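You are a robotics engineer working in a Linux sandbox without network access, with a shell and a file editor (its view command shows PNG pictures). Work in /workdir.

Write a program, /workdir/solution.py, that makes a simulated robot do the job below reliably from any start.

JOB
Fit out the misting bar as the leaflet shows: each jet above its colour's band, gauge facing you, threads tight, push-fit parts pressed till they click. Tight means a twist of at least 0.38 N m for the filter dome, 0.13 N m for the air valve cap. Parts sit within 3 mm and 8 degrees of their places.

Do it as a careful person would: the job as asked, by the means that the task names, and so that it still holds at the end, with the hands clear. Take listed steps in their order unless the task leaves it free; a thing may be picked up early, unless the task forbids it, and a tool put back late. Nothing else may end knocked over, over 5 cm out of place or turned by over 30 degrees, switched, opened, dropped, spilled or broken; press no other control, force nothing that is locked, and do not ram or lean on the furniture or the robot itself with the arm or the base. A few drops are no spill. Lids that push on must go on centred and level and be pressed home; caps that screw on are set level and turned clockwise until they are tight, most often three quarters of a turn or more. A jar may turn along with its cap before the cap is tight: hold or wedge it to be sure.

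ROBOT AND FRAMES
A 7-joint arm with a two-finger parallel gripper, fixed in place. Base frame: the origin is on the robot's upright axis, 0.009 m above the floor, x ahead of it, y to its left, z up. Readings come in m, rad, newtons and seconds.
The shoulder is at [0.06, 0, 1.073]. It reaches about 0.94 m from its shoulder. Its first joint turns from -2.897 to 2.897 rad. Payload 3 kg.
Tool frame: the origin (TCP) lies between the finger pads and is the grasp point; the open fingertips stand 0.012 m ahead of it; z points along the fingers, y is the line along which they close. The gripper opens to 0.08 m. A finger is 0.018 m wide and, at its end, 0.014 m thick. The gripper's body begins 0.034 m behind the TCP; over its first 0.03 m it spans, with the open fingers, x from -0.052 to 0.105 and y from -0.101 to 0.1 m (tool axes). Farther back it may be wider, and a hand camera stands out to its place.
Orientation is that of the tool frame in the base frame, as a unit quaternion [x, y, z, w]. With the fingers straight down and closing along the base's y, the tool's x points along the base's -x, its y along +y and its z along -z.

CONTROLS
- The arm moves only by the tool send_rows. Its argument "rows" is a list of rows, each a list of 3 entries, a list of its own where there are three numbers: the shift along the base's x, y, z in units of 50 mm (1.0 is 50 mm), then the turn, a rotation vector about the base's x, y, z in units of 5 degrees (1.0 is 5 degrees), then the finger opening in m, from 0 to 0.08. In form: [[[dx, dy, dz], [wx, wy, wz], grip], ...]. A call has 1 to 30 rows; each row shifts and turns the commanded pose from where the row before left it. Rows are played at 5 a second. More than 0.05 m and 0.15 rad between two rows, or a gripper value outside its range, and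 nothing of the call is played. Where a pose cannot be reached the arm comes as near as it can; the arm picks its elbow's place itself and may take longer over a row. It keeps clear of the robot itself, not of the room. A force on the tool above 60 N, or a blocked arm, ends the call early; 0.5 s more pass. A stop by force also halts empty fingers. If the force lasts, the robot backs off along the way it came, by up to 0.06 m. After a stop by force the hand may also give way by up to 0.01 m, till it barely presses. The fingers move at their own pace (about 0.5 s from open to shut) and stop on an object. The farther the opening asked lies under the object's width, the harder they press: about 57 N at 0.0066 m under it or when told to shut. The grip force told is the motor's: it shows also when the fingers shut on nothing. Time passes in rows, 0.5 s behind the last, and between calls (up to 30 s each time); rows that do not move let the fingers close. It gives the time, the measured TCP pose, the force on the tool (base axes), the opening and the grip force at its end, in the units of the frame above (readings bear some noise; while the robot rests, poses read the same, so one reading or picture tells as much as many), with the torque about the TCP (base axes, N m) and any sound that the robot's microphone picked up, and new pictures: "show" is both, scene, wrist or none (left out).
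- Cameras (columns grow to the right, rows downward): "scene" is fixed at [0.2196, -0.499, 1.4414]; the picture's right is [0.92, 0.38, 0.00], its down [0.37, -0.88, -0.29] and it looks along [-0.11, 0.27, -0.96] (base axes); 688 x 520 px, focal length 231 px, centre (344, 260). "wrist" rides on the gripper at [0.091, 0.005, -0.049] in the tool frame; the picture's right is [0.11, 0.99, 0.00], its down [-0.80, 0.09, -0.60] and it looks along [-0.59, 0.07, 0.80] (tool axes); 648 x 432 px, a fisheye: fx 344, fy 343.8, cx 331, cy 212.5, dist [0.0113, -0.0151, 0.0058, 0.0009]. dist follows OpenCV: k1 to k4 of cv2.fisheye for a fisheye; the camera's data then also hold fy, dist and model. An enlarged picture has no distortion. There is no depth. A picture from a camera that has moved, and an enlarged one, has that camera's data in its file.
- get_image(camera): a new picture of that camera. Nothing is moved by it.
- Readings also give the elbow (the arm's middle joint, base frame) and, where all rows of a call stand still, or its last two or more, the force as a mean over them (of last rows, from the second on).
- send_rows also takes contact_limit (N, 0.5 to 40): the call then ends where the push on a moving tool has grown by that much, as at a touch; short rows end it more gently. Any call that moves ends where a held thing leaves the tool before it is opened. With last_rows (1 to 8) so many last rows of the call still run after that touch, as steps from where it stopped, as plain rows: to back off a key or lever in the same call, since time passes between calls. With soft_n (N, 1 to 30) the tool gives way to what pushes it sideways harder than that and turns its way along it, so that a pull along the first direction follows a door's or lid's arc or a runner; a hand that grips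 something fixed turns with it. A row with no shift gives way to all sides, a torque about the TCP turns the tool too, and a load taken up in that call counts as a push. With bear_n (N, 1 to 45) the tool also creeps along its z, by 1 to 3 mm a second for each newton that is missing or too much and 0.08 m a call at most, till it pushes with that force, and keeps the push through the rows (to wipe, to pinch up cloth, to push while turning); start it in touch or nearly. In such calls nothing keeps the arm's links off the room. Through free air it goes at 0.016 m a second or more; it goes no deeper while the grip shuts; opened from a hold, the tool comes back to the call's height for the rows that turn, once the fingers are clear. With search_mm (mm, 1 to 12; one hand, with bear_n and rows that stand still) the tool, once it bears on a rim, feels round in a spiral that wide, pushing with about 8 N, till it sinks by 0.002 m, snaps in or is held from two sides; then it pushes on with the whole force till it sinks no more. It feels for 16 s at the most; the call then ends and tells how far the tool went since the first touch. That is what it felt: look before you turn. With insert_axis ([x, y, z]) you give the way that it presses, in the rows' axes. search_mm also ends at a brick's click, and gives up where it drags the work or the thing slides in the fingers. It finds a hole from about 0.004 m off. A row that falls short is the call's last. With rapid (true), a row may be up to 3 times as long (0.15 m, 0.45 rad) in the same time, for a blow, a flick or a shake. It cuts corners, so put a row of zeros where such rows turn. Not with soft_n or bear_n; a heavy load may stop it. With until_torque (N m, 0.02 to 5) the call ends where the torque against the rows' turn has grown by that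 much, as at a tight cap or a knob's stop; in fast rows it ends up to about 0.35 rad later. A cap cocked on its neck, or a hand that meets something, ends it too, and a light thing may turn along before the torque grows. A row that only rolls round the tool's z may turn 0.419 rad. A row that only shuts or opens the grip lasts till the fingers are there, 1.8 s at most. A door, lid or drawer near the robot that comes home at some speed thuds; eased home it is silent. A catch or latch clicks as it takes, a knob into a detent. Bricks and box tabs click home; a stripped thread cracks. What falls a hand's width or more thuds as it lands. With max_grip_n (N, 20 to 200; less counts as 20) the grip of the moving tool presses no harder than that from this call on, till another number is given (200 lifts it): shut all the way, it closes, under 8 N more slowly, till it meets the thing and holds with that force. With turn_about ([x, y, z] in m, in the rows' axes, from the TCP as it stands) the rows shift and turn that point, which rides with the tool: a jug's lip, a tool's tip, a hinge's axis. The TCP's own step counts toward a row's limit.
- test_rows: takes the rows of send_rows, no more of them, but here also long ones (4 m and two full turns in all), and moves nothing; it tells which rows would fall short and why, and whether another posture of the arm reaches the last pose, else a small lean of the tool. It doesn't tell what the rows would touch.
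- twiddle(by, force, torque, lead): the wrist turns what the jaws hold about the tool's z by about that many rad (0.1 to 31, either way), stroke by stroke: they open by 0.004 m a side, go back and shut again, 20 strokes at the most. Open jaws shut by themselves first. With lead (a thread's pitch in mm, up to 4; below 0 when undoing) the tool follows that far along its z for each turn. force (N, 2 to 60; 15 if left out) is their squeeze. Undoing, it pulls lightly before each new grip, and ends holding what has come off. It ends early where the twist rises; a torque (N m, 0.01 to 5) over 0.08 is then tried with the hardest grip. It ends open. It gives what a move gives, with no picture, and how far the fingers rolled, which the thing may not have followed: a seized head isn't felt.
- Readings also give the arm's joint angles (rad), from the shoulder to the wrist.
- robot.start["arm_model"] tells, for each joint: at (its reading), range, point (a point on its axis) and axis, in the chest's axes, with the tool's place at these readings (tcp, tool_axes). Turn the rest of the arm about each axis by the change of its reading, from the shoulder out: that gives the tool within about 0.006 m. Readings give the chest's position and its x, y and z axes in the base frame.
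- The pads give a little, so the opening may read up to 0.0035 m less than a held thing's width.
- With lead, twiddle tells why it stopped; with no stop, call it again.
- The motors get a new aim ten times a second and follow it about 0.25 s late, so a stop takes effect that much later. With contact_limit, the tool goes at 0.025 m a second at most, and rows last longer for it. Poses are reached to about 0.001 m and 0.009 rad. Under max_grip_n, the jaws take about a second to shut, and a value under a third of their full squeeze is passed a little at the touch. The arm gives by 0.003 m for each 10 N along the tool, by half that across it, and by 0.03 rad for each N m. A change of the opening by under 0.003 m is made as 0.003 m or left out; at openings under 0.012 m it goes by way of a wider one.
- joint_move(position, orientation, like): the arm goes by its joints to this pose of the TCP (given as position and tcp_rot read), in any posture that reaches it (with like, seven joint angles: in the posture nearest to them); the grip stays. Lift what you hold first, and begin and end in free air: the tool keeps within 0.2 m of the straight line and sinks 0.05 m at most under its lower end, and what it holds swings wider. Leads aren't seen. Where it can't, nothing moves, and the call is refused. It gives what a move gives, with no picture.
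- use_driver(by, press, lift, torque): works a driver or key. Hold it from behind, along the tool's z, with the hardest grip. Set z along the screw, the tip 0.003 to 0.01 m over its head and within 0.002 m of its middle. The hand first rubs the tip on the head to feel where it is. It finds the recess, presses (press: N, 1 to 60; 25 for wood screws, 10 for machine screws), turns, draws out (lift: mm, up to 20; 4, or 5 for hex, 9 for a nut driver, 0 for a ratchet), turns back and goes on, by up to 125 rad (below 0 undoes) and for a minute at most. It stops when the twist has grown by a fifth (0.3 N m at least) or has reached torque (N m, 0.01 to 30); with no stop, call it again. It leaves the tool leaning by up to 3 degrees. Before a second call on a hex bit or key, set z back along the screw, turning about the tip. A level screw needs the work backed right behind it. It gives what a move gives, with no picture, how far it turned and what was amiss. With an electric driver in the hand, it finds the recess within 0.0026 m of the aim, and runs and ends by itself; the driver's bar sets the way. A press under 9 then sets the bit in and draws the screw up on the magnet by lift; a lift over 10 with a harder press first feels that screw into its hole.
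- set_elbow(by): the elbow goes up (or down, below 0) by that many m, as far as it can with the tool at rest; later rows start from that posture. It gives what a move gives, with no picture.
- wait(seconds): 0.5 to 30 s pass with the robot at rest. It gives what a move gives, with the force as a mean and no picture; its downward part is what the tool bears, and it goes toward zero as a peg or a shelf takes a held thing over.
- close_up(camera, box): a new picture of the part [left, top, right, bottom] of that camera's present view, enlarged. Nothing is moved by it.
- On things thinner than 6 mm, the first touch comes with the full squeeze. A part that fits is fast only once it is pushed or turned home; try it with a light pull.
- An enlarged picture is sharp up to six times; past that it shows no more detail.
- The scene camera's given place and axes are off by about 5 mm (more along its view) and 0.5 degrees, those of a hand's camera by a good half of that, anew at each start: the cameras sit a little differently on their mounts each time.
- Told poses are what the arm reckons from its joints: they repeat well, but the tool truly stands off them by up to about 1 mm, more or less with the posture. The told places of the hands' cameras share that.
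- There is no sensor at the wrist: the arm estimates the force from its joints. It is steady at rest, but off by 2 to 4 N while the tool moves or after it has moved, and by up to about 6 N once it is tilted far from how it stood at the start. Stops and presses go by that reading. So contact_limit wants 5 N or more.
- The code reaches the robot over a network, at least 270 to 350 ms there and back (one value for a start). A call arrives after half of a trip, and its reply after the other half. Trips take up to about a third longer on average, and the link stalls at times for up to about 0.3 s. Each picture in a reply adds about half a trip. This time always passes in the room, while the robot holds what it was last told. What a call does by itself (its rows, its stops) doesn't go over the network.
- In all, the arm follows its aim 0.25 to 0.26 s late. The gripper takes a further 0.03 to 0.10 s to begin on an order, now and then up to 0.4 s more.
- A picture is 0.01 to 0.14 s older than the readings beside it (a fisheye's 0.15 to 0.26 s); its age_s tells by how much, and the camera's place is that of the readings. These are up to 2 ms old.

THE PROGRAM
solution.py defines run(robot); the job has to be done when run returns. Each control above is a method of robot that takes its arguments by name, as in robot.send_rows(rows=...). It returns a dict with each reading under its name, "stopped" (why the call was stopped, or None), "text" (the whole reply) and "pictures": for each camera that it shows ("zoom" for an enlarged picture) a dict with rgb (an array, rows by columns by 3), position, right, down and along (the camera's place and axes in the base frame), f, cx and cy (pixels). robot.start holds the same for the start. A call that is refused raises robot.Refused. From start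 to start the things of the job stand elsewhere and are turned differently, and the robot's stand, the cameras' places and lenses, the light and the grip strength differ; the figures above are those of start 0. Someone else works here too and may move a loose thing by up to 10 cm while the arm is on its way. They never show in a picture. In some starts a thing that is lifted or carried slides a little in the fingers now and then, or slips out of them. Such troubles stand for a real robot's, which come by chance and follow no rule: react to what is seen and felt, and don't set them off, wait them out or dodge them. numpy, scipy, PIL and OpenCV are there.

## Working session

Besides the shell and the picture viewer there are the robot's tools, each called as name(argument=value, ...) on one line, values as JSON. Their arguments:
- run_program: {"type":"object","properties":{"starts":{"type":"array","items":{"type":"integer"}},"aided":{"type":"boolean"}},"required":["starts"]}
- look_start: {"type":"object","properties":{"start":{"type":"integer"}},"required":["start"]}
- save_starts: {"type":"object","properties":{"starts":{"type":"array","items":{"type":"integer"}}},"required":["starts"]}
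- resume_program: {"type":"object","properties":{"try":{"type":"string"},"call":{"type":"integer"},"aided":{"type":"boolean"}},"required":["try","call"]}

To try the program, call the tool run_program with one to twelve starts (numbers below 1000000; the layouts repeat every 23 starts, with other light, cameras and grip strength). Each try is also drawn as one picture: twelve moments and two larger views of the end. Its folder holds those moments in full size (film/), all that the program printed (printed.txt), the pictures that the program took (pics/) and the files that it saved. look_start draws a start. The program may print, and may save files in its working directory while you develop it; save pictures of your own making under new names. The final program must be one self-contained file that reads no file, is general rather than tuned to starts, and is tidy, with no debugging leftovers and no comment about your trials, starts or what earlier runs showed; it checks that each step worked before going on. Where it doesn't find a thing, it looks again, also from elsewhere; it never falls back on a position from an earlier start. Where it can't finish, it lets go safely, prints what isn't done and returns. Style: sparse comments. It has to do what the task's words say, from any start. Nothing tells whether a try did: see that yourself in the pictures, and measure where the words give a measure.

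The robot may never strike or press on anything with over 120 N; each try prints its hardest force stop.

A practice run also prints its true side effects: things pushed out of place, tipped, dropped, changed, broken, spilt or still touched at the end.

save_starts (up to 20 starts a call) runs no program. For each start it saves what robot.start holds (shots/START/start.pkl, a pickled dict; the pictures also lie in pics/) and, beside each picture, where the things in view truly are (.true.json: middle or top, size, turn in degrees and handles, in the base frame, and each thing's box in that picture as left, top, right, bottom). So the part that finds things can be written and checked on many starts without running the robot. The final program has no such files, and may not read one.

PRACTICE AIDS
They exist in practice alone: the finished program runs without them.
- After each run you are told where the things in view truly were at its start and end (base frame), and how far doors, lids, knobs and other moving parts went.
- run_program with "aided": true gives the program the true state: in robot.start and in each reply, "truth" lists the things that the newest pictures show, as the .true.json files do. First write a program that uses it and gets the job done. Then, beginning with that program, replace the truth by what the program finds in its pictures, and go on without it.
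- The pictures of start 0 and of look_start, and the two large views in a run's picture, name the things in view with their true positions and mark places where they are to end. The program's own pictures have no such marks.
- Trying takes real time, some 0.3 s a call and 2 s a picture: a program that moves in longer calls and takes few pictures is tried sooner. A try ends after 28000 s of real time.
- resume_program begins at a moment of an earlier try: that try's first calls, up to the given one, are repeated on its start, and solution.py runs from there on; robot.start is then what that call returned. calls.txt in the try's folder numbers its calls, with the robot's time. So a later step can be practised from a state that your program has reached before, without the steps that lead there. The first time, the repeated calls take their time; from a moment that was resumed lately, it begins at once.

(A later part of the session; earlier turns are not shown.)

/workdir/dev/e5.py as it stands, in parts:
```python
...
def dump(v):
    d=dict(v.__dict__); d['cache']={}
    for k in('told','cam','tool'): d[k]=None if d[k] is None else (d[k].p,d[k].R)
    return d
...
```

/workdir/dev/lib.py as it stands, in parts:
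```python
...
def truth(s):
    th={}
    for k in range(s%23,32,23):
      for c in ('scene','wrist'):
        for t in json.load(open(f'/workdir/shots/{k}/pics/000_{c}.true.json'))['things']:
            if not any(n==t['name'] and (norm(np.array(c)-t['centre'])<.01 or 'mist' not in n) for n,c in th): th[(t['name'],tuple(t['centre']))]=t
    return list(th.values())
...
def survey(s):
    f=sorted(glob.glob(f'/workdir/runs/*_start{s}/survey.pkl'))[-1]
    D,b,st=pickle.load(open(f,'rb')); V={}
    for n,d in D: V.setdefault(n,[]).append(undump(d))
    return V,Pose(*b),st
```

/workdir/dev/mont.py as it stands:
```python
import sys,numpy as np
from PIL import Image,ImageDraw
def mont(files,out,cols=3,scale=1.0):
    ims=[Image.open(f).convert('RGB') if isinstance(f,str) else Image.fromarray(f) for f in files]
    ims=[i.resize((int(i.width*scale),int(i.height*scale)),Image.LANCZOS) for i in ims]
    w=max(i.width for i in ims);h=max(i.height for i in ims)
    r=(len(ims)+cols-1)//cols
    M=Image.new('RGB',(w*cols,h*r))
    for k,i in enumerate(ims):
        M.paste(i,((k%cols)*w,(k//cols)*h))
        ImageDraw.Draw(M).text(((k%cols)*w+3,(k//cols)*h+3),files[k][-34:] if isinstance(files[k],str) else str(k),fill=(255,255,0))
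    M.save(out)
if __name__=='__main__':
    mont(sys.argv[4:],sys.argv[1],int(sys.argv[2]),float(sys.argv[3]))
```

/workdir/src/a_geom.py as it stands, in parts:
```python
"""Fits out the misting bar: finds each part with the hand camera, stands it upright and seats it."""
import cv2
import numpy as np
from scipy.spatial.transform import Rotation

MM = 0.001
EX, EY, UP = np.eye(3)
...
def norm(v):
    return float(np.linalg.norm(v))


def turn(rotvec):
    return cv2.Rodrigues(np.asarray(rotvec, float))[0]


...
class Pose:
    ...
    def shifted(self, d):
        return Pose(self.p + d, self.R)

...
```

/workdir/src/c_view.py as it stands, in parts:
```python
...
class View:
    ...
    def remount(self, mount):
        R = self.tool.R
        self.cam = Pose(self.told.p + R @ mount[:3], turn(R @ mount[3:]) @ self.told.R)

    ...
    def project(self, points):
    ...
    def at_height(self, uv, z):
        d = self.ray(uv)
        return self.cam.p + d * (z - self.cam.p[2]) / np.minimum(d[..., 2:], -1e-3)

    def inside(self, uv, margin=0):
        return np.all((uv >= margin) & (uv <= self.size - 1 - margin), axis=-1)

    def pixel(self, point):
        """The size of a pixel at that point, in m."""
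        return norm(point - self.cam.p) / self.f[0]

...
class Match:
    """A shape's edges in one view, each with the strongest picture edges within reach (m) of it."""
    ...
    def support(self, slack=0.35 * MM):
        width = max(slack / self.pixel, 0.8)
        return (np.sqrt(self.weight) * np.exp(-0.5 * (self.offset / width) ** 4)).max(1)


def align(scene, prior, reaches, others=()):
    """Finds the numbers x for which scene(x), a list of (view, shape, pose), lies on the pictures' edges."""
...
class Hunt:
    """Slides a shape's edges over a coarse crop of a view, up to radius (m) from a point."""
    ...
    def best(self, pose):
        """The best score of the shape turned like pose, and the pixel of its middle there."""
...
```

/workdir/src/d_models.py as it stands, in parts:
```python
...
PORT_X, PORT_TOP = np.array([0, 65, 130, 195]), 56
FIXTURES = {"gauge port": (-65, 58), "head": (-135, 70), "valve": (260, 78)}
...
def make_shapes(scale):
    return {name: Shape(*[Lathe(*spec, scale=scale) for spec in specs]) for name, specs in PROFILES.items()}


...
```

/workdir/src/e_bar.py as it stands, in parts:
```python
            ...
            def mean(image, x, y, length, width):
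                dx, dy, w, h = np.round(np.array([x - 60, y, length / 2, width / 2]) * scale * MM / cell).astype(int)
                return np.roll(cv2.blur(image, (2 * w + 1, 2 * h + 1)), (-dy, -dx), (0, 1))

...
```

```bash
cd /workdir && cat src/c_view.py src/d_models.py
```

```text
# ---------------------------------------------------------------- pictures

class View:
    """A picture with its camera. mount is the hand camera's correction (shift, turn) in tool axes."""

    def __init__(self, pic, tool=None, mount=None, opening=0.08):
        self.rgb = pic["rgb"]
        self.f = np.array([pic["f"], pic.get("fy", pic["f"])])
        self.c = np.array([pic["cx"], pic["cy"]])
        self.dist = np.array(pic["dist"]) if pic.get("model") == "fisheye" else None
        self.told = Pose(pic["position"], np.array([pic["right"], pic["down"], pic["along"]]).T)
        self.size = np.array(self.rgb.shape[1::-1])
        self.tool, self.opening, self.cam = tool, opening, self.told
        self.cache = {}
        if mount is not None:
            self.remount(mount)

    def remount(self, mount):
        R = self.tool.R
        self.cam = Pose(self.told.p + R @ mount[:3], turn(R @ mount[3:]) @ self.told.R)

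    def bend(self, t):
        return 1 + sum(k * t ** (2 * i + 2) for i, k in enumerate(self.dist))

    def project(self, points):
        d = self.cam.local(points)
        if self.dist is None:
            xy = d[..., :2] / np.maximum(d[..., 2:], 1e-4)
        else:
            r = np.linalg.norm(d[..., :2], axis=-1, keepdims=True) + 1e-12
            t = np.arctan2(r, d[..., 2:])
            xy = d[..., :2] / r * t * self.bend(np.minimum(t, 1.4))
        return xy * self.f + self.c - 0.5

    def ray(self, uv):
        xy = (np.asarray(uv, float) + 0.5 - self.c) / self.f
        z = np.ones_like(xy[..., :1])
        if self.dist is not None:
            t = r = np.linalg.norm(xy, axis=-1, keepdims=True) + 1e-12
            for _ in range(6):
                t = r / self.bend(t)
            xy, z = xy / r * np.sin(t), np.cos(t)
        return unit(np.concatenate([xy, z], -1) @ self.cam.R.T)

    def at_height(self, uv, z):
        d = self.ray(uv)
        return self.cam.p + d * (z - self.cam.p[2]) / np.minimum(d[..., 2:], -1e-3)

    def inside(self, uv, margin=0):
        return np.all((uv >= margin) & (uv <= self.size - 1 - margin), axis=-1)

    def pixel(self, point):
        """The size of a pixel at that point, in m."""
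        return norm(point - self.cam.p) / self.f[0]

    def smooth(self, sigma):
        if sigma not in self.cache:
            self.cache[sigma] = cv2.GaussianBlur(self.rgb.astype(np.float32), (0, 0), sigma)
        return self.cache[sigma]


def sample(image, uv):
    uv = np.asarray(uv, np.float32)
    flat = uv.reshape(len(uv), -1, 2)
    out = cv2.remap(image, flat, None, cv2.INTER_LINEAR, borderMode=cv2.BORDER_REPLICATE)
    return out.reshape(uv.shape[:-1] + image.shape[2:])


def hidden(points, eye, others):
    """Which points lie behind one of the (shape, pose) pairs."""
    out = np.zeros(len(points), bool)
    for shape, pose in others:
        middle = pose(shape.middle) - eye
        near = np.linalg.norm(np.cross(unit(points - eye), middle), axis=1) < shape.reach
        if near.any():
            out[near] |= (shape.crossings(pose.local(points[near]), pose.local(eye)) > 0.3 * MM).any(1)
    return out


def behind_hand(view, points):
    if view.tool is None or not len(points):
        return np.zeros(len(points), bool)
    eye, ends = view.tool.local(view.cam.p), view.tool.local(points)
    out = np.zeros(len(points), bool)
    near = unit(ends - eye)[:, 0] < -0.6
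    rays = ends[near] - eye + 1e-12
    for low, high in hand_boxes(view.opening)[:SEEN_BOXES]:
        a, b = (low - 0.7 * MM - eye) / rays, (high + 0.7 * MM - eye) / rays
        out[near] |= np.maximum(np.minimum(a, b).max(1), 0) < np.minimum(np.maximum(a, b).min(1), 1)
    return out


class Match:
    """A shape's edges in one view, each with the strongest picture edges within reach (m) of it."""

    def __init__(self, view, shape, pose, reach, others=()):
        self.view = view
        self.pixel = view.pixel(pose(shape.middle))
        step = max(shape.reach / 28, 1.5 * self.pixel)
        P, T, N, outline = shape.edges(pose.local(view.cam.p), step)
        W = pose(P)
        uv = view.project(W)
        keep = view.inside(uv, 4) & ~behind_hand(view, W) & ~hidden(W, view.cam.p, others)
        self.where = shape.where[keep]
        self.share = keep.mean()
        self.P, self.outline, self.uv = P[keep], outline[keep], uv[keep]
        self.count = int(keep.sum())
        if not self.count:
            return
        t = unit(view.project(pose(self.P + 1e-5 * T[keep])) - self.uv)
        n = t[:, ::-1] * [1, -1]
        self.n = n * np.sign(((view.project(pose(self.P + 1e-5 * N[keep])) - self.uv) * n).sum(1) + 1e-12)[:, None]
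        span = max(reach / self.pixel, 3.5)
        blur = 0.8 if span < 14 else 1.5 if span < 40 else 3.0
        stride = blur * 0.6
        along = np.arange(-int(span / stride) - 2, int(span / stride) + 3) * stride
        line = self.uv[:, None] + along[:, None] * self.n[:, None]
        rgb = sum(sample(view.smooth(blur), line + k * 1.6 * blur * t[:, None]) for k in (-1, 0, 1)) / 3
        d = rgb[:, 2:] - rgb[:, :-2]
        grey = d.mean(2, keepdims=True)
        g = np.sqrt(grey[..., 0] ** 2 + 2 * ((d - grey) ** 2).sum(2))
        a, b, c = g[:, :-2], g[:, 1:-1], g[:, 2:]
        strength = np.where((b > a) & (b >= c), b / (rgb[:, 2:-2].mean(2) + 25), 0)
        best = np.argsort(-strength, 1)[:, :3]
        a, b, c, self.strength = [np.take_along_axis(x, best, 1) for x in (a, b, c, strength)]
        self.offset = along[2:-2][best] + stride * np.clip(0.5 * (a - c) / np.minimum(a - 2 * b + c, -1e-6), -1, 1)
        self.weight = (np.clip((self.strength - 0.012) / 0.05, 0, 1)
                       * np.sqrt(self.strength / (self.strength[:, :1] + 1e-9)))

    def moved(self, pose):
        return ((self.view.project(pose(self.P)) - self.uv) * self.n).sum(1)

    def support(self, slack=0.35 * MM):
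        width = max(slack / self.pixel, 0.8)
        return (np.sqrt(self.weight) * np.exp(-0.5 * (self.offset / width) ** 4)).max(1)


def align(scene, prior, reaches, others=()):
    """Finds the numbers x for which scene(x), a list of (view, shape, pose), lies on the pictures' edges."""
    prior = np.array(prior, float)
    x = np.zeros(len(prior))
    for reach in reaches:
        matches = [Match(view, shape, pose, reach, others) for view, shape, pose in scene(x)]
        used = [m for m in matches if m.count]
        if not used:
            break
        columns = []
        for nudge in np.diag(prior * 1e-3):
            columns.append(np.concatenate([m.moved(s[2]) for m, s in zip(matches, scene(x + nudge)) if m.count]) * 1e3)
        J = np.array(columns).T
        offset, weight = [np.concatenate([getattr(m, k) for m in used]) for k in ("offset", "weight")]
        pixel = np.concatenate([np.full(m.count, m.pixel) for m in used])
        step = np.zeros(len(x))
        for narrow in (0.7, 0.5, 0.4, 0.3, 0.25, 0.2):
            sigma = np.maximum(reach * narrow / pixel, 0.7)
            w = weight * np.exp(-0.5 * ((offset - (J @ step)[:, None]) / sigma[:, None]) ** 2)
            w /= (w.sum(1, keepdims=True) + 0.15) * 4 * sigma[:, None] ** 2
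            step = np.linalg.solve(J.T @ (J * w.sum(1)[:, None]) + np.eye(len(x)), J.T @ (w * offset).sum(1) - x / prior)
        x = x + step * prior
    return x


class Hunt:
    """Slides a shape's edges over a coarse crop of a view, up to radius (m) from a point."""

    def __init__(self, view, shape, point, radius, tint=None, others=()):
        self.view, self.shape, self.others = view, shape, others
        pixel = view.pixel(point)
        self.cell = max(min(shape.reach / 24, shape.radius / 9), pixel)
        self.k = self.cell / pixel
        self.slide = int(radius / self.cell) + 1
        half = self.slide + int(1.9 * shape.reach / self.cell) + 4
        self.size = 2 * half + 1
        self.corner = view.project(point) - half * self.k
        uv = self.corner + np.stack(np.meshgrid(*[np.arange(self.size)] * 2), -1) * self.k
        rgb = sample(view.smooth(0.8 if self.k < 2.5 else 1.5 if self.k < 5 else 3.0), uv)
        seen = view.inside(uv, self.k).astype(np.float32)
        gy, gx = np.gradient(rgb, axis=(0, 1))
        ty, tx = np.gradient(tint(rgb).astype(np.float32)) if tint else (0 * seen, 0 * seen)
        level = rgb.mean(2) + 25
        turns = np.arange(16) * np.pi / 8
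        slopes = []
        for a in turns[:8]:
            d = gx * np.float32(np.cos(a)) + gy * np.float32(np.sin(a))
            grey = d.mean(2, keepdims=True)
            slopes.append(np.sqrt(grey[..., 0] ** 2 + 2 * ((d - grey) ** 2).sum(2)) / level)
        edges = [np.maximum(slopes[i] - 1.5 * slopes[i - 4], 0) / (slopes[i] + 0.035) * seen for i in range(8)] * 2
        steps = [np.clip(-2.2 * (tx * np.cos(a) + ty * np.sin(a)), -0.3, 1) * seen for a in turns]
        outlines = [(e + s) / 2 for e, s in zip(edges, steps)] if tint else edges
        self.maps = [cv2.GaussianBlur(m.astype(np.float32), (0, 0), 0.6) for m in edges + outlines]

    def best(self, pose):
        """The best score of the shape turned like pose, and the pixel of its middle there."""
        view, width = self.view, 2 * self.slide + 1
        P, T, N, outline = self.shape.edges(pose.local(view.cam.p), 1.6 * self.cell)
        uv = view.project(pose(P))
        n = (view.project(pose(P + 1e-5 * T)) - uv)[:, ::-1] * [1, -1]
        n *= np.sign(((view.project(pose(P + 1e-5 * N)) - uv) * n).sum(1) + 1e-18)[:, None]
        index = np.round(np.arctan2(n[:, 1], n[:, 0]) * 8 / np.pi).astype(int) % 16 + 16 * outline
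        at = np.round((uv - self.corner) / self.k).astype(int) - self.slide
        keep = ((at >= 0) & (at + width <= self.size)).all(1)
        keep &= ~behind_hand(view, pose(P)) & ~hidden(pose(P), view.cam.p, self.others)
        total = np.zeros((width, width), np.float32)
        for (u, v), i in zip(at[keep], index[keep]):
            total += self.maps[i][v:v + width, u:u + width]
        _, score, _, spot = cv2.minMaxLoc(total)
        return (score / max(keep.sum(), 0.5 * len(keep)),
                view.project(pose(self.shape.middle)) + (np.array(spot) - self.slide) * self.k)


# ---------------------------------------------------------------- the hand, the bar and the parts

SEEN_BOXES = 7
BENCH_HEIGHT = 0.735
PORT_X, PORT_TOP = np.array([0, 65, 130, 195]), 56
FIXTURES = {"gauge port": (-65, 58), "head": (-135, 70), "valve": (260, 78)}
PLATE = np.array([[-205, -44, 0], [314, 44, 8]])
COLOURS = ("blue", "orange", "green", "red")
ALONG_X = turn(EY * np.pi / 2)
ALONG_Y = turn(-EX * np.pi / 2)

PROFILES = {
    "port": [([(0, -11), (10.8, -11), (10.8, -3), (10, -3), (10, -1), (9, 0), (5, 0), (4.15, -0.9), (4.15, -10),
               (0, -10)], [3, 7])],
    "gauge port": [([(0, -12), (11, -12), (11, -1), (10, 0), (6.8, 0), (5.93, -0.9), (5.93, -11), (0, -11)], [5])],
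    "head": [([(0, -62), (27, -62), (27, -13), (26, -12), (21.5, -12), (21.5, -1.5), (20, 0), (17, 0), (15.5, -1.5),
               (15.5, -10), (0, -10)], [2, 5, 8])],
    "valve": [([(0, -35), (15, -35), (15, -1), (14, 0), (12, 0), (10.9, -1), (10.9, -30), (0, -30)], [5])],
    "float": [([(0, 0), (8, 0), (10, 2), (10, 34), (8, 36), (0, 36)], [])],
    "ring": [([(22.4, 0), (26.4, 0), (26.4, 3.5), (22.4, 3.5)], [])],
    "cartridge": [([(11.5, 0), (14, 0), (15, 1), (15, 5), (14.3, 5), (14.3, 28), (15, 28), (15, 32), (14.3, 32),
                    (14.3, 55), (15, 55), (15, 59), (14, 60), (11.5, 60)], [0, 4, 5, 8, 9, 13])],
    "cap": [([(15.5, 0), (19, 0), (19, 18.7), (15, 24.6), (2.9, 24.6), (2.9, 21.5), (13, 21.5), (15.5, 17)], [0, 4])],
    "dome": [([(22, 0), (26, 0), (26, 13.3), (24.3, 15.5), (23.4, 57), (18.5, 64.3), (0, 64.3), (0, 61), (17, 61),
               (22, 13)], [0])],
    "gauge": [([(0, 0), (4.8, 0), (5.75, 1), (5.75, 12), (8.5, 12), (8.5, 24), (0, 24)], []),
              ([(0, -10), (22, -10), (22, 8.5), (20.5, 10), (0, 10)], [1, 2, 3], Pose(UP * 44 * MM, ALONG_Y))],
    "riser": [([(0, 0), (3.2, 0), (4, 0.8), (4, 11), (7.5, 11), (7.5, 14), (6, 15), (6, 63), (8, 66), (8, 78), (7, 79),
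                (4.9, 79), (4.1, 78.2), (4.1, 69), (0, 69)], [12])],
    "jet": [([(0, 0), (3.2, 0), (4, 0.8), (4, 9), (8.6, 9), (8.6, 21.2), (7.1, 23), (3, 23), (3, 30), (2.2, 31),
              (0, 31)], [])],
    "spreader": [([(3.1, 0), (7.3, 0), (7.3, 14), (10.5, 16), (10.5, 17.8), (0, 17.8), (0, 9), (3.1, 9)], [0, 4])],
}


def make_shapes(scale):
    return {name: Shape(*[Lathe(*spec, scale=scale) for spec in specs]) for name, specs in PROFILES.items()}


def hand_boxes(opening):
    """The hand as boxes (low corner, high corner) in tool axes; the fingertips come first."""
    w = opening / 2 / MM
    boxes = []
    for x, y0, y1, z0, z1 in ((9, 0, 13.5, -5, 12), (9.5, 5, 20, -15, -5), (10.5, 8, 26, -34, -15)):
        boxes += [((-x, w + y0, z0), (x, w + y1, z1)), ((-x, -w - y1, z0), (x, -w - y0, z1))]
    boxes += [((-19, -101, -55), (19, 101, -35)), ((-26, -104, -104), (26, 104, -55)),
              ((-53, -16, -81), (0, 16, -42)), ((66, -20, -84), (96, 20, -44)), ((96, -20, -84), (108, 20, -55)),
              ((25, -10, -100), (70, 10, -62)), ((-46, -46, -260), (46, 46, -88)),
              ((-85, -75, -175), (0, 0, -120)), ((-70, -70, -270), (70, 70, -160))]
    return np.array(boxes) * MM
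```

```bash
cd /workdir && cat src/e_bar.py src/f_arm.py dev/e5.py dev/lib.py
```

```text
def plan_view(view, frame, low, high, cell):
    """The picture as laid flat on the x-y plane of frame, and where it covers that plane."""
    x, y = np.meshgrid(np.arange(low[0], high[0], cell), np.arange(low[1], high[1], cell))
    points = frame(np.stack([x, y, 0 * x], -1))
    uv = view.project(points)
    seen = view.inside(uv, 1) & (unit(points - view.cam.p) @ view.cam.axis > 0.45)
    seen[seen] = ~behind_hand(view, points[seen])
    coarse = cell > 2.5 * (view.cam.p[2] - frame.p[2]) / view.f[0]
    return sample(view.smooth(1.5 if coarse else 0.8), uv), seen


def spot_bar(view):
    """The best match for the bar (a pale pipe with two black fittings on a grey plate): score and pose."""
    cell, low, high = 4 * MM, np.array([-0.9, 0.25]), (0.9, 1.0)
    best = (0.0, None)
    for yaw in np.radians(np.arange(0, 360, 2.5)):
        frame = Pose(UP * (BENCH_HEIGHT + 0.03), turn(UP * yaw))
        if not plan_view(view, frame, (-0.4, 0.45), (0.4, 0.9), 0.05)[1].any():
            continue
        rgb, seen = plan_view(view, frame, low, high, cell)
        light = np.log(rgb.mean(2) + 10)
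        warm = np.log((rgb[..., 0] + 10) / (rgb[..., 2] + 10))
        for scale in (0.94, 1.0, 1.06):
            def mean(image, x, y, length, width):
                dx, dy, w, h = np.round(np.array([x - 60, y, length / 2, width / 2]) * scale * MM / cell).astype(int)
                return np.roll(cv2.blur(image, (2 * w + 1, 2 * h + 1)), (-dy, -dx), (0, 1))

            pipe = np.minimum.reduce([mean(light, x, 0, 105, 14) for x in (-45, 67, 180)])
            side = (mean(light, 67, -28, 330, 10) + mean(light, 67, 28, 330, 10)) / 2
            head, valve = mean(light, -135, 0, 36, 36), mean(light, 260, 0, 18, 24)
            wood = mean(warm, 67, -85, 330, 40) - mean(warm, 67, 0, 330, 50)
            score = (np.clip(pipe - side + 0.1, 0, 0.6) * np.clip(pipe - head, 0, 1.5) * np.clip(pipe - valve, 0, 1.5)
                     * np.clip(side - head, 0, 0.4) * np.clip(wood, 0, 0.25) * 10
                     * mean(seen.astype(np.float32), 60, 0, 420, 60) ** 4)
            _, top, _, spot = cv2.minMaxLoc(score)
            if top > best[0]:
                x, y = low + np.array(spot) * cell
                best = (top, Pose(frame([x - 60 * MM * scale, y, -0.03]), frame.R))
    return best


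# ---------------------------------------------------------------- the arm

FINGERS_DOWN = np.diag([-1.0, 1.0, -1.0])


class Setback(Exception):
    """A step did not work out; it may be tried again."""


def hand_down(yaw, pitch=0.0):
    """Fingers down with the camera looking along yaw; a positive pitch swings the fingers that way too."""
    return turn(UP * yaw) @ turn(-EY * pitch) @ FINGERS_DOWN


class Arm:
    def __init__(self, robot):
        self.robot = robot
        start, model = robot.start, robot.start["arm_model"]
        chest = Pose(start["chest position"], np.array(start["chest axes"]).T)
        self.rest = np.array(model["at"])
        self.limits = np.array(model["range"])
        self.pivots, self.axes = chest(model["point"]), unit(np.array(model["axis"]) @ chest.R.T)
        self.rest_tool = Pose(start["position"], Rotation.from_quat(start["tcp_rot"]).as_matrix())
        self.shoulder = self.pivots[0]
        self.note(start)
        self.aim, self.opening = self.tool, min(self.width, 0.08)
        self.mount = np.zeros(6)
        self.lens = start["pictures"]["wrist"]
        self.eye = self.tool.inv() * View(self.lens).told

    def note(self, reply):
        self.reply = reply
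        self.tool = Pose(reply["position"], Rotation.from_quat(reply["tcp_rot"]).as_matrix())
        self.joints = np.array(reply["joint angles"])
        self.force, self.torque = np.array(reply["ft_force"]), np.array(reply["torque"])
        self.width = reply["gripper_width"]
        return reply

    def bearing(self, point):
        return azimuth(point - self.shoulder)

    def split(self, pose):
        """A tool pose's roll from the arm's own direction, and its tilt as a rotation vector in the arm's axes."""
        R = turn(-UP * self.bearing(pose.p)) @ pose.R
        tilt = swing(-UP, R[:, 2])
        middle = -self.limits[6].mean()
        return wrap(azimuth(-(tilt.T @ R)[:, 0]) - middle) + middle, rotvec(tilt)

    def between(self, a, b):
        """Poses from a to b, turning the way round that the wrist allows."""
        (roll_a, tilt_a), (roll_b, tilt_b) = self.split(a), self.split(b)
        sweep = abs(roll_b - roll_a) + norm(tilt_b - tilt_a) + abs(wrap(self.bearing(b.p) - self.bearing(a.p)))
        count = int(max(norm(b.p - a.p) / 0.03, sweep / 0.14)) + 1
        poses = []
        for u in np.arange(1, count + 1) / count:
            p = a.p + u * (b.p - a.p)
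            poses.append(Pose(p, turn(UP * self.bearing(p)) @ turn(tilt_a + u * (tilt_b - tilt_a))
                              @ hand_down(roll_a + u * (roll_b - roll_a))))
        return poses

    def forward(self, q):
        link, pivots, axes = Pose(), [], []
        for pivot, axis, change in zip(self.pivots, self.axes, q - self.rest):
            pivots.append(link(pivot))
            axes.append(link.R @ axis)
            R = turn(axis * change)
            link = link * Pose(pivot - R @ pivot, R)
        return link * self.rest_tool, np.array(pivots), np.array(axes)

    def solve(self, pose):
        """Joint angles for a tool pose with the elbow up and some room to every limit, or None."""
        q = np.array([self.bearing(pose.p), 0.6, 0, 1.7, 0, 0.85, -self.split(pose)[0]])
        low, high = self.limits[:, 0] + 0.1, self.limits[:, 1] - 0.1
        low[3] = 0.55
        weight = np.array([1, 1, 0.35, 1, 0.7, 1, 1])
        for _ in range(30):
            q = np.clip(q, low, high)
            tool, pivots, axes = self.forward(q)
            error = np.concatenate([pose.p - tool.p, 0.3 * rotvec(pose.R @ tool.R.T)])
            if norm(error) < 0.5 * MM:
                return q
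            J = np.vstack([np.cross(axes, tool.p - pivots).T, 0.3 * axes.T])
            free = weight
            for _ in range(2):
                step = free ** 2 * (J.T @ np.linalg.solve(J * free ** 2 @ J.T + 1e-5 * np.eye(6), error))
                free = np.where((q + step < low) & (q <= low) | (q + step > high) & (q >= high), 0, free)
            q = q + step * min(1, 0.5 / np.abs(step).max())
        return None

    def rows(self, poses, stride, spin=0.14):
        rows, last = [], self.aim
        for pose in poses:
            shift, swivel = pose.p - last.p, rotvec(pose.R @ last.R.T)
            count = int(max(norm(shift) / stride, norm(swivel) / spin) * 0.999) + 1
            rows += [[(shift / count / 0.05).tolist(), (np.degrees(swivel) / count / 5).tolist(), self.opening]] * count
            last = pose
        return rows

    def move(self, *poses, stride=0.035, spin=0.14, settle=1, **options):
        """Goes through the poses; returns why it was stopped on the way, or None."""
        rows = self.rows(poses + poses[-1:] * settle, stride, spin)
        for i in range(0, len(rows), 30):
            stopped = self.note(self.robot.send_rows(rows=rows[i:i + 30], **options))["stopped"]
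            if stopped or "bear_n" in options:
                self.aim = self.tool
                return stopped
        self.aim = poses[-1]
        return None

    def go(self, *poses, stride=0.035):
        """Moves through free air."""
        far = norm(poses[-1].p - self.tool.p) > 8 * MM
        stopped = self.move(*poses, stride=stride, settle=2)
        miss, twist = self.tool.p - self.aim.p, rotvec(self.tool.R @ self.aim.R.T)
        if far:
            share = 1.0 if norm(miss) > MM else 0.4
            self.aim = Pose(self.aim.p + share * miss, turn(twist * (1.0 if norm(twist) > 0.012 else 0.4)) @ self.aim.R)
        if stopped or norm(miss) > 0.015 or norm(twist) > 0.1:
            raise Setback(f"the arm did not get through ({stopped or 'out of reach'})")

    def grip(self, opening, force=200):
        self.opening = float(np.clip(opening, 0, 0.08))
        self.move(self.aim, max_grip_n=force)
        return self.width

    def camera(self, tool=None):
        """The hand camera as it would stand with the tool at that pose."""
        view = View(self.lens, tool or self.tool, opening=self.width)
        view.told = view.tool * self.eye
        view.remount(self.mount)
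        return view

    def aimed_at(self, point, R, distance, ahead=0.0):
        """The tool pose that has the point in the middle of the picture, or that angle further from the fingers."""
        eye = self.camera(Pose(R=R)).cam
        return Pose(point - eye.p - distance * turn(R[:, 1] * ahead) @ eye.axis, R)

    def picture(self):
        return View(self.robot.get_image(camera="wrist")["pictures"]["wrist"], self.tool, self.mount, self.width)

    def close_up(self, point, radius):
        view = self.camera()
        half = np.clip(np.arctan(radius / norm(point - view.cam.p)) * view.f[0], 50, view.size[1] / 2)
        middle = np.clip(view.project(point), half, view.size - half)
        box = [int(round(x)) for x in (*(middle - half), *(middle + half))]
        return View(self.robot.close_up(camera="wrist", box=box)["pictures"]["zoom"], self.tool, self.mount, self.width)


import pickle
np.set_printoptions(precision=4,suppress=True,linewidth=200)
def dump(v):
    d=dict(v.__dict__); d['cache']={}
    for k in('told','cam','tool'): d[k]=None if d[k] is None else (d[k].p,d[k].R)
    return d
def run(robot):
    A=Arm(robot); D=[]
    def goto(p): A.go(*A.between(A.aim,p))
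    def keep(n,v): D.append((n,dump(v))); return v
    b0=A.bearing(A.tool.p); best=(0,None)
    for db in (0,-.7,.7,-1.4,1.4):
        b=b0+db
        goto(Pose(A.shoulder*[1,1,0]+heading(b)*0.55+UP*(BENCH_HEIGHT+.38),hand_down(b,-0.15)))
        c=spot_bar(keep('over',A.picture()))
        if c[0]>best[0]: best=c
        if best[0]>.3: break
    bar=best[1]; yaw=azimuth(bar.R[:,1])
    goto(A.aimed_at(bar([.06,0,.03]),hand_down(yaw,-.1),.36,.15))
    sc,bar2=spot_bar(keep('top',A.picture())); print('bar',db,round(best[0],2),round(sc,2),bar.local(bar2.p)); bar=bar2; yaw=azimuth(bar.R[:,1])
    keep('mid',A.close_up(bar([.06,0,.05]),.24))
    for x in(-.03,.16): keep('mid',A.close_up(bar([x,0,.05]),.14))
    A.grip(0); keep('fingers',A.close_up(A.tool([0,0,.003]),.018)); A.grip(.08)
    for x,dy,pitch,d in((.03,0,-.15,.2),(.1,1.3,0,.19),(.1,-1.3,0,.19),(.16,0,.5,.2)):
        P=bar([x,0,.056]); po=A.aimed_at(P,hand_down(yaw+dy,pitch),d,.0 if pitch<.3 else .35)
        po.p[2]=max(po.p[2],BENCH_HEIGHT+.15)
        if A.solve(po) is None: print('no cal',x,dy); continue
        goto(po); keep('cal',A.close_up(P,.06))
    for y,xs in((-.17,(.42,.18,-.06,-.3)),(.03,(-.3,-.06,.18,.42))):
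        for x in xs:
            P=bar([x,y,0])
            for pitch in np.arange(-.5,.5,.1):
                po=A.aimed_at(P,hand_down(A.bearing(P),pitch),.42,.1)
                if A.solve(po) is not None: break
            else: print('no survey',x,y); continue
            if A.tool.p[2]<po.p[2]-.1: A.go(A.aim.shifted(UP*.1))
            goto(po); keep('survey',A.close_up(P,.2))
    pickle.dump((D,(bar.p,bar.R),robot.start),open('survey.pkl','wb'))
import pickle,sys,glob,json,time
exec(''.join(open(f).read() for f in sorted(glob.glob('/workdir/src/*.py'))))
from mont import mont
np.set_printoptions(precision=4,suppress=True,linewidth=200)
def draw(view,items,crop=None,others=()):
    im=np.clip(255*(view.rgb/255.)**0.8,0,255).astype(np.uint8).copy(); U=[]
    for sh,po in items:
        m=Match(view,sh,po,0.001,others)
        if not m.count: continue
        for (u,v),s in zip(m.uv,m.support()): cv2.circle(im,(int(u*16),int(v*16)),16,(0,255,0) if s>.5 else (255,0,255),-1,cv2.LINE_AA,4)
        U.append(m.uv)
    if crop and U:
        U=np.concatenate(U); c=(U.min(0)+U.max(0))/2; h=(U.max(0)-U.min(0)).max()/2*1.4+3
        im=cv2.warpAffine(im,np.array([[1,0,h-c[0]],[0,1,h-c[1]]])*crop/2/h,(crop,crop),flags=cv2.INTER_AREA)
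    elif crop: im=cv2.resize(im,(crop,crop))
    return im
def truth(s):
    th={}
    for k in range(s%23,32,23):
      for c in ('scene','wrist'):
        for t in json.load(open(f'/workdir/shots/{k}/pics/000_{c}.true.json'))['things']:
            if not any(n==t['name'] and (norm(np.array(c)-t['centre'])<.01 or 'mist' not in n) for n,c in th): th[(t['name'],tuple(t['centre']))]=t
    return list(th.values())
def undump(d):
    v=View.__new__(View); v.__dict__.update(d); v.cache={}
    for k in('told','cam','tool'): setattr(v,k,None if d[k] is None else Pose(*d[k]))
    return v
def survey(s):
    f=sorted(glob.glob(f'/workdir/runs/*_start{s}/survey.pkl'))[-1]
    D,b,st=pickle.load(open(f,'rb')); V={}
    for n,d in D: V.setdefault(n,[]).append(undump(d))
    return V,Pose(*b),st
```

View /workdir/start0/pics/000_scene.png

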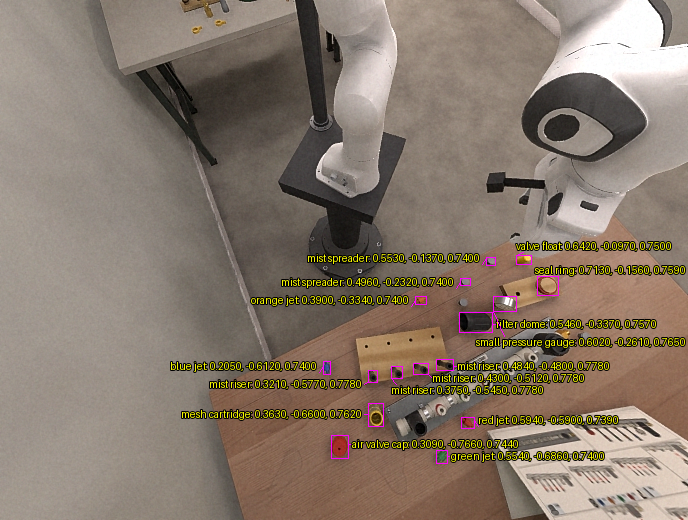

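```bash
cd /workdir && cat dev/mont.py dev/meas1.py && cd dev && python -c "
from lib import *
V,b,st=survey(7)
mont([v.rgb for v in V['survey']],'/tmp/a.png',4,.7)
for t in truth(7): print(t)
"; ls ../runs/009_start7
```

```text
import sys,numpy as np
from PIL import Image,ImageDraw
def mont(files,out,cols=3,scale=1.0):
    ims=[Image.open(f).convert('RGB') if isinstance(f,str) else Image.fromarray(f) for f in files]
    ims=[i.resize((int(i.width*scale),int(i.height*scale)),Image.LANCZOS) for i in ims]
    w=max(i.width for i in ims);h=max(i.height for i in ims)
    r=(len(ims)+cols-1)//cols
    M=Image.new('RGB',(w*cols,h*r))
    for k,i in enumerate(ims):
        M.paste(i,((k%cols)*w,(k//cols)*h))
        ImageDraw.Draw(M).text(((k%cols)*w+3,(k//cols)*h+3),files[k][-34:] if isinstance(files[k],str) else str(k),fill=(255,255,0))
    M.save(out)
if __name__=='__main__':
    mont(sys.argv[4:],sys.argv[1],int(sys.argv[2]),float(sys.argv[3]))
from meas import *
import time
PORT=[(0,-12),(10.4,-12),(10.4,-2.5),(10,-2.5),(10,-0.8),(9.2,0),(4.5,0),(4,-0.5),(4,-10),(0,-10)]
GP=[(0,-10),(10.5,-10),(10.5,-0.8),(9.7,0),(6,0),(5.5,-0.5),(5.5,-9),(0,-9)]
port=Shape(Lathe(PORT,[2,7])); gp=Shape(Lathe(GP,[5]))
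P0={'gport':[0.2385,0.7354,0.79],'p0':[0.2933,0.7026,0.79],'p1':[0.3477,0.6701,0.79],'p2':[0.4026,0.6376,0.79],'p3':[0.4573,0.6051,0.79]}
def single(v,sh,po,rad=0.02):
    t=time.time();s,uv=Hunt(v,sh,po(sh.middle),rad).best(po); po=po.shifted(v.at_height(uv,po(sh.middle)[2])-po(sh.middle)); t1=time.time()
    x=align(lambda x:[(v,sh,po.shifted(x))],[.01]*3,[.002,.0012,.0007]); po=po.shifted(x)
    return po,s
G={}
for n in P0:
    sh=gp if n=='gport' else port
    G[n]=[[[v],single(v,sh,Pose(P0[n]))[0]] for v in V[n]]
g=sum([G[n] for n in P0 if n!='gport'],[])
PORT=shapefit(g,PORT,[2,7],[[(0,1),(1,1)],[(1,0),(2,0)],[(2,1),(3,1)],[(7,0),(8,0)]],prior=(.003,.003,.003,1e-5,1e-5));print(PORT.round(2).tolist())
GP=shapefit(G['gport'],GP,[5],[[(5,0),(6,0)]],prior=(.003,.003,.003,1e-5,1e-5));print(GP.round(2).tolist())
port=Shape(Lathe(PORT,[2,7])); gp=Shape(Lathe(GP,[5]))
from scipy.optimize import least_squares
obs=[(i,v[0],v[0].project(p.p),norm(p.p-v[0].cam.p)) for i,n in enumerate(P0) for v,p in G[n]]
def res(x):
    r=[]
    for i,v,uv,d in obs:
        v.remount(x[:6]); P=x[6+3*i:][:3]; r+=list((v.project(P)-uv)*v.pixel(P)*1e3)
    return np.array(r+list(x[:3]/.003*.3)+list(x[3:6]/.005*.3))
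o=least_squares(res,np.r_[np.zeros(6),np.ravel(list(P0.values()))]); print(o.x[:6],res(o.x).std(),res(o.x).round(2)); P=o.x[6:].reshape(-1,3); print(P,np.linalg.norm(np.diff(P,axis=0),axis=1))
print([round(norm(P[i]-v.cam.p)/d,4) for i,v,uv,d in obs])
pickle.dump((o.x[:6],P),open('dev/cal7.pkl','wb'))
mont([draw(v,[(gp if i==0 else port,Pose(P[i]))],280) for i,v,_,_ in obs[:10]],'/tmp/m.png',5,1)
{'name': 'seal ring', 'centre': [-0.002, 0.678, 0.76], 'size': [0.053, 0.053, 0.004], 'yaw': -56.0, 'tilt': 0, 'foot_top_z': [0.758, 0.762], 'box': [222, 375, 253, 409]}
{'name': 'valve float', 'centre': [0.233, 0.578, 0.751], 'size': [0.02, 0.02, 0.036], 'yaw': -162.0, 'tilt': 0, 'foot_top_z': [0.733, 0.769], 'box': [351, 308, 361, 322]}
{'name': 'mesh cartridge', 'centre': [0.057, 0.758, 0.763], 'size': [0.03, 0.028, 0.06], 'yaw': 35.0, 'tilt': 0, 'foot_top_z': [0.733, 0.793], 'box': [214, 326, 241, 350]}
{'name': 'filter dome', 'centre': [0.206, 0.485, 0.758], 'size': [0.052, 0.051, 0.065], 'yaw': 119.0, 'tilt': 91, 'foot_top_z': [0.732, 0.784], 'box': [376, 331, 405, 371]}
{'name': 'air valve cap', 'centre': [0.514, 0.323, 0.745], 'size': [0.038, 0.038, 0.025], 'yaw': 36.0, 'tilt': 0, 'foot_top_z': [0.733, 0.758], 'box': [505, 265, 527, 284]}
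{'name': 'small pressure gauge', 'centre': [0.24, 0.661, 0.748], 'size': [0.044, 0.022, 0.066], 'yaw': -33.0, 'tilt': 98, 'foot_top_z': [0.733, 0.764], 'box': [316, 279, 337, 309]}
{'name': 'mist riser', 'centre': [0.365, 0.556, 0.777], 'size': [0.016, 0.016, 0.079], 'yaw': 63.0, 'tilt': 0, 'foot_top_z': [0.738, 0.817], 'box': [391, 254, 404, 276]}
{'name': 'mist riser', 'centre': [0.414, 0.523, 0.777], 'size': [0.016, 0.016, 0.079], 'yaw': -44.0, 'tilt': 0, 'foot_top_z': [0.738, 0.817], 'box': [414, 245, 429, 267]}
{'name': 'mist riser', 'centre': [0.464, 0.489, 0.777], 'size': [0.016, 0.016, 0.079], 'yaw': -176.0, 'tilt': 0, 'foot_top_z': [0.738, 0.817], 'box': [436, 236, 453, 258]}
{'name': 'mist riser', 'centre': [0.514, 0.456, 0.777], 'size': [0.016, 0.016, 0.079], 'yaw': 96.0, 'tilt': 0, 'foot_top_z': [0.738, 0.817], 'box': [457, 227, 475, 250]}
{'name': 'blue jet', 'centre': [0.4, 0.368, 0.741], 'size': [0.017, 0.017, 0.031], 'yaw': 83.0, 'tilt': 90, 'foot_top_z': [0.733, 0.75], 'box': [472, 299, 487, 310]}
{'name': 'orange jet', 'centre': [0.439, 0.383, 0.741], 'size': [0.017, 0.017, 0.031], 'yaw': 123.0, 'tilt': 90, 'foot_top_z': [0.733, 0.75], 'box': [471, 283, 486, 291]}
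{'name': 'green jet', 'centre': [0.542, 0.51, 0.749], 'size': [0.017, 0.017, 0.031], 'yaw': -102.0, 'tilt': 90, 'foot_top_z': [0.741, 0.758], 'box': [438, 225, 450, 234]}
{'name': 'red jet', 'centre': [0.444, 0.569, 0.749], 'size': [0.017, 0.017, 0.031], 'yaw': 115.0, 'tilt': 90, 'foot_top_z': [0.741, 0.758], 'box': [398, 242, 411, 250]}
{'name': 'mist spreader', 'centre': [0.607, 0.425, 0.742], 'size': [0.021, 0.021, 0.018], 'yaw': 85.0, 'tilt': 0, 'foot_top_z': [0.733, 0.751], 'box': [480, 223, 490, 233]}
{'name': 'mist spreader', 'centre': [0.292, 0.405, 0.742], 'size': [0.021, 0.021, 0.018], 'yaw': -153.0, 'tilt': 0, 'foot_top_z': [0.733, 0.751], 'box': [439, 331, 451, 342]}
calls.txt
film
film.png
pics
printed.txt
solution.py
survey.pkl
```

View /tmp/a.png

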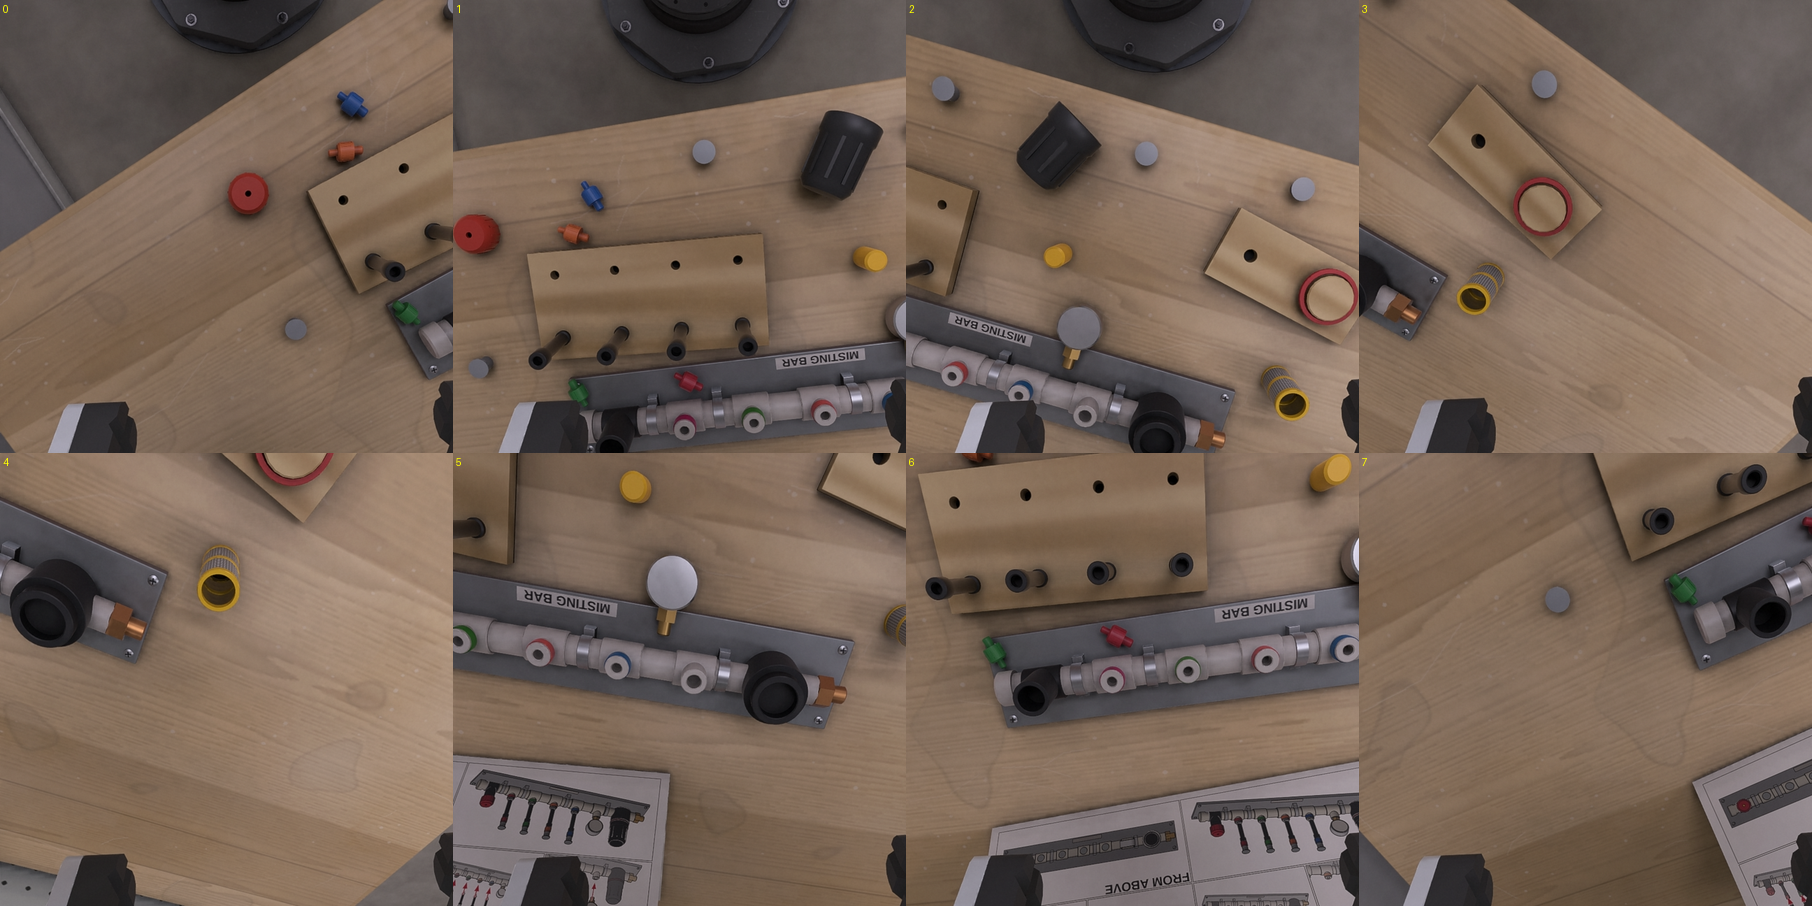

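```bash
cd /workdir && sed -i 's/^from scipy.spatial.transform import Rotation/from scipy.optimize import least_squares\nfrom scipy.spatial.transform import Rotation/' src/a_geom.py && cat >> src/e_bar.py <<'EOF'
def sight_ports(view, bar, scale, radius):
    """The ports that the view shows near their expected places: (view, place on the bar, pixel, distance)."""
    shapes, found = make_shapes(1.0), []
    for name, x, top in [("port", x, PORT_TOP) for x in PORT_X] + [("gauge port", *FIXTURES["gauge port"])]:
        shape, place = shapes[name], np.array([x, 0, top]) * MM
        pose = Pose(view.cam.p + (bar(place * scale) - view.cam.p) / scale)
        if not view.inside(view.project(pose.p), 10 * MM / view.pixel(pose.p)):
            continue
        middle = pose(shape.middle)
        pose = pose.shifted(view.at_height(Hunt(view, shape, middle, radius).best(pose)[1], middle[2]) - middle)
        pose = pose.shifted(align(lambda d: [(view, shape, pose.shifted(d))], [0.015] * 3, FINE))
        match = Match(view, shape, pose, MM)
        if match.share > 0.8 and match.support().mean() > 0.55:
            found.append((view, place, view.project(pose.p), norm(pose.p - view.cam.p)))
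    return found


def solve_bar(sightings, rough):
    """The bar's pose and size and the camera's mounting error that agree with the sightings, and their misses."""
    def bar_at(x):
        return Pose(rough.p + x[:3], turn(UP * x[3]) @ rough.R)

    def misses(x):
        rows = []
        for view, place, uv, distance in sightings:
            view.remount(x[5:])
            point = bar_at(x)(place * (1 + x[4]))
            rows.append([*(view.project(point) - uv) * view.pixel(point),
                         0.1 * (norm(point - view.cam.p) - distance * (1 + x[4]))] / np.float64(distance / 0.2) ** 2)
        return np.array(rows)

    prior = np.array([0.03, 0.03, 0.012, 0.1, 0.05] + [0.004] * 3 + [0.006] * 3)
    x, weight = np.zeros(11), np.ones((len(sightings), 1))
    for slack in (8 * MM, 3 * MM, 1.5 * MM, MM, MM):
        x = least_squares(lambda x: np.append(misses(x) * weight / (0.2 * MM), x / prior), x, x_scale=prior).x
        weight = 1 / (1 + (misses(x) ** 2).sum(1, keepdims=True) / slack ** 2)
    return bar_at(x), 1 + x[4], x[5:], np.linalg.norm(misses(x), axis=1)


EOF
python - <<'EOF'
import re
s=open('/workdir/src/d_models.py').read()
s=s.replace("def make_shapes(scale):","@lru_cache\ndef make_shapes(scale):")
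open('/workdir/src/d_models.py','w').write(s)
s=open('/workdir/src/a_geom.py').read()
s=s.replace("import cv2\n","from functools import lru_cache\n\nimport cv2\n")
open('/workdir/src/a_geom.py','w').write(s)
s=open('/workdir/src/c_view.py').read()
s=s.replace("pictures\n\nclass View","pictures\n\nFINE = (2 * MM, 1.2 * MM, 0.7 * MM)\n\n\nclass View")
open('/workdir/src/c_view.py','w').write(s)
EOF
cat > dev/t2.py <<'EOF'
from lib import *
out={}
for s in range(23):
    V,bar,st=survey(s); t=time.time(); rough=bar; sc=1.0; mount=np.zeros(6); S=[]
    for v in V['mid'][1:]: S+=sight_ports(v,bar,sc,.026)
    n0=len(S); bar,sc,mount,m=solve_bar(S,rough); sc0=sc; ns=[]
    for v in V['cal']:
        v.remount(mount); f=sight_ports(v,bar,sc,.02); S+=f; ns.append(len(f)); bar,sc,mount,m=solve_bar(S,rough)
    T=truth(s); tz=np.median([t['foot_top_z'][0] for t in T]); rs=[t['size'][2] for t in T if 'riser' in t['name']]
    print(s,n0,ns,'z %.4f/%.3f'%(bar.p[2],tz),'scale %.3f %.3f/%.3f'%(sc0,sc,np.mean(rs)/.079),(mount*1e3).round(1),'miss %.2f %.2f'%(m.mean()*1e3,m.max()*1e3),'%.1fs'%(time.time()-t))
    out[s]=(bar.p,bar.R,sc,mount)
pickle.dump(out,open('/workdir/dev/cal.pkl','wb'))
EOF
cd dev && python t2.py
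```

```text
0 6 [2, 2, 2, 2] z 0.7300/0.731 scale 1.036 1.058/1.051 [-2.3  3.2  4.9 -0.3  0.2  2.1] miss 0.12 0.22 0.8s
1 6 [2, 2, 3, 2] z 0.7354/0.737 scale 0.963 0.961/0.962 [ 2.6  1.6 -3.   2.  -8.5 -2.4] miss 0.10 0.14 0.7s
2 6 [2, 2, 2, 2] z 0.7445/0.743 scale 1.004 0.997/1.000 [ 2.5 -0.2 -4.3  0.1 -0.2  0.4] miss 0.09 0.21 0.7s
3 6 [2, 2, 2, 2] z 0.7467/0.747 scale 1.006 0.991/0.987 [ 2.   0.4 -3.3 -1.8  1.5  1. ] miss 0.11 0.21 0.7s
4 6 [2, 2, 2, 2] z 0.7419/0.741 scale 0.973 0.936/0.937 [ 0.1  2.1  2.1 -0.4  0.7  2.1] miss 0.08 0.13 0.6s
5 6 [2, 2, 2, 2] z 0.7342/0.733 scale 1.052 1.080/1.076 [ 0.6  1.7  2.5 -2.8  2.6 -0.9] miss 0.11 0.30 0.7s
6 6 [2, 3, 3, 2] z 0.7341/0.734 scale 0.945 0.935/0.937 [ 0.4  0.8 -3.2  6.3  2.3  3.6] miss 0.08 0.13 0.8s
7 6 [2, 3, 3, 2] z 0.7347/0.733 scale 0.984 0.995/1.000 [ 3.6  1.1 -7.3  2.3  6.2  1. ] miss 0.17 0.31 0.8s
8 6 [2, 2, 2, 2] z 0.7465/0.746 scale 1.057 1.068/1.076 [ 2.2  1.1 -2.   0.8 -4.7 -5.4] miss 0.09 0.15 0.7s
9 6 [2, 2, 2, 2] z 0.7382/0.737 scale 1.007 1.017/1.013 [ 1.3  5.6 -4.2 -5.9 -3.2  0.2] miss 0.08 0.14 0.7s
10 6 [2, 3, 3, 2] z 0.7331/0.732 scale 0.943 0.923/0.924 [ 0.4  0.5  1.6 -0.4 -5.9 -1.9] miss 0.11 0.18 0.8s
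11 6 [2, 2, 2, 2] z 0.7403/0.740 scale 0.981 0.961/0.962 [-0.6  2.  -1.1  4.1  3.2  1.6] miss 0.10 0.18 0.7s
12 6 [2, 2, 3, 2] z 0.7307/0.730 scale 0.955 0.962/0.962 [ 1.8  2.8 -4.  -3.9 -1.   3. ] miss 0.10 0.20 0.7s
13 6 [2, 2, 2, 2] z 0.7479/0.747 scale 1.010 0.981/0.987 [ 1.8  3.7 -0.4  3.6  2.8  3.7] miss 0.09 0.13 0.7s
14 6 [2, 2, 2, 2] z 0.7495/0.748 scale 0.987 0.947/0.949 [ 1.   0.7 -0.6  0.3 -3.6 -0.1] miss 0.12 0.22 0.7s
15 6 [2, 2, 2, 2] z 0.7424/0.742 scale 1.015 1.005/1.000 [-1.2  1.3 -0.1  2.7 -2.9  3.7] miss 0.24 0.37 0.7s
16 6 [2, 2, 2, 2] z 0.7313/0.730 scale 1.046 1.078/1.076 [-4.6  3.4  2.3 -0.8 -1.9 -5.3] miss 0.14 0.18 0.7s
17 6 [2, 2, 2, 2] z 0.7391/0.739 scale 1.032 1.058/1.063 [ 4.  -0.2 -6.3  0.1  1.7  3.4] miss 0.11 0.17 0.7s
18 6 [2, 2, 3, 2] z 0.7406/0.740 scale 0.953 0.936/0.937 [-0.2  1.2 -5.3 -1.5  1.3  2.7] miss 0.09 0.19 0.7s
19 6 [2, 2, 3, 2] z 0.7436/0.745 scale 0.967 0.940/0.937 [ 1.6  0.3 -2.3 -2.4  1.3 -4.2] miss 0.11 0.17 0.7s
20 5 [2, 2, 2, 2] z 0.7395/0.739 scale 0.960 0.943/0.949 [-0.3 -1.3 -3.8  1.9  3.6  1.5] miss 0.09 0.15 0.7s
21 6 [2, 2, 3, 2] z 0.7411/0.740 scale 0.964 0.944/0.949 [-2.3  1.4 -3.1  3.8 -4.1 -0. ] miss 0.06 0.10 0.7s
22 6 [2, 2, 2, 2] z 0.7403/0.740 scale 1.048 1.059/1.063 [-2.4  0.   0.3 -3.1  8.1  1.1] miss 0.15 0.27 0.7s
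```

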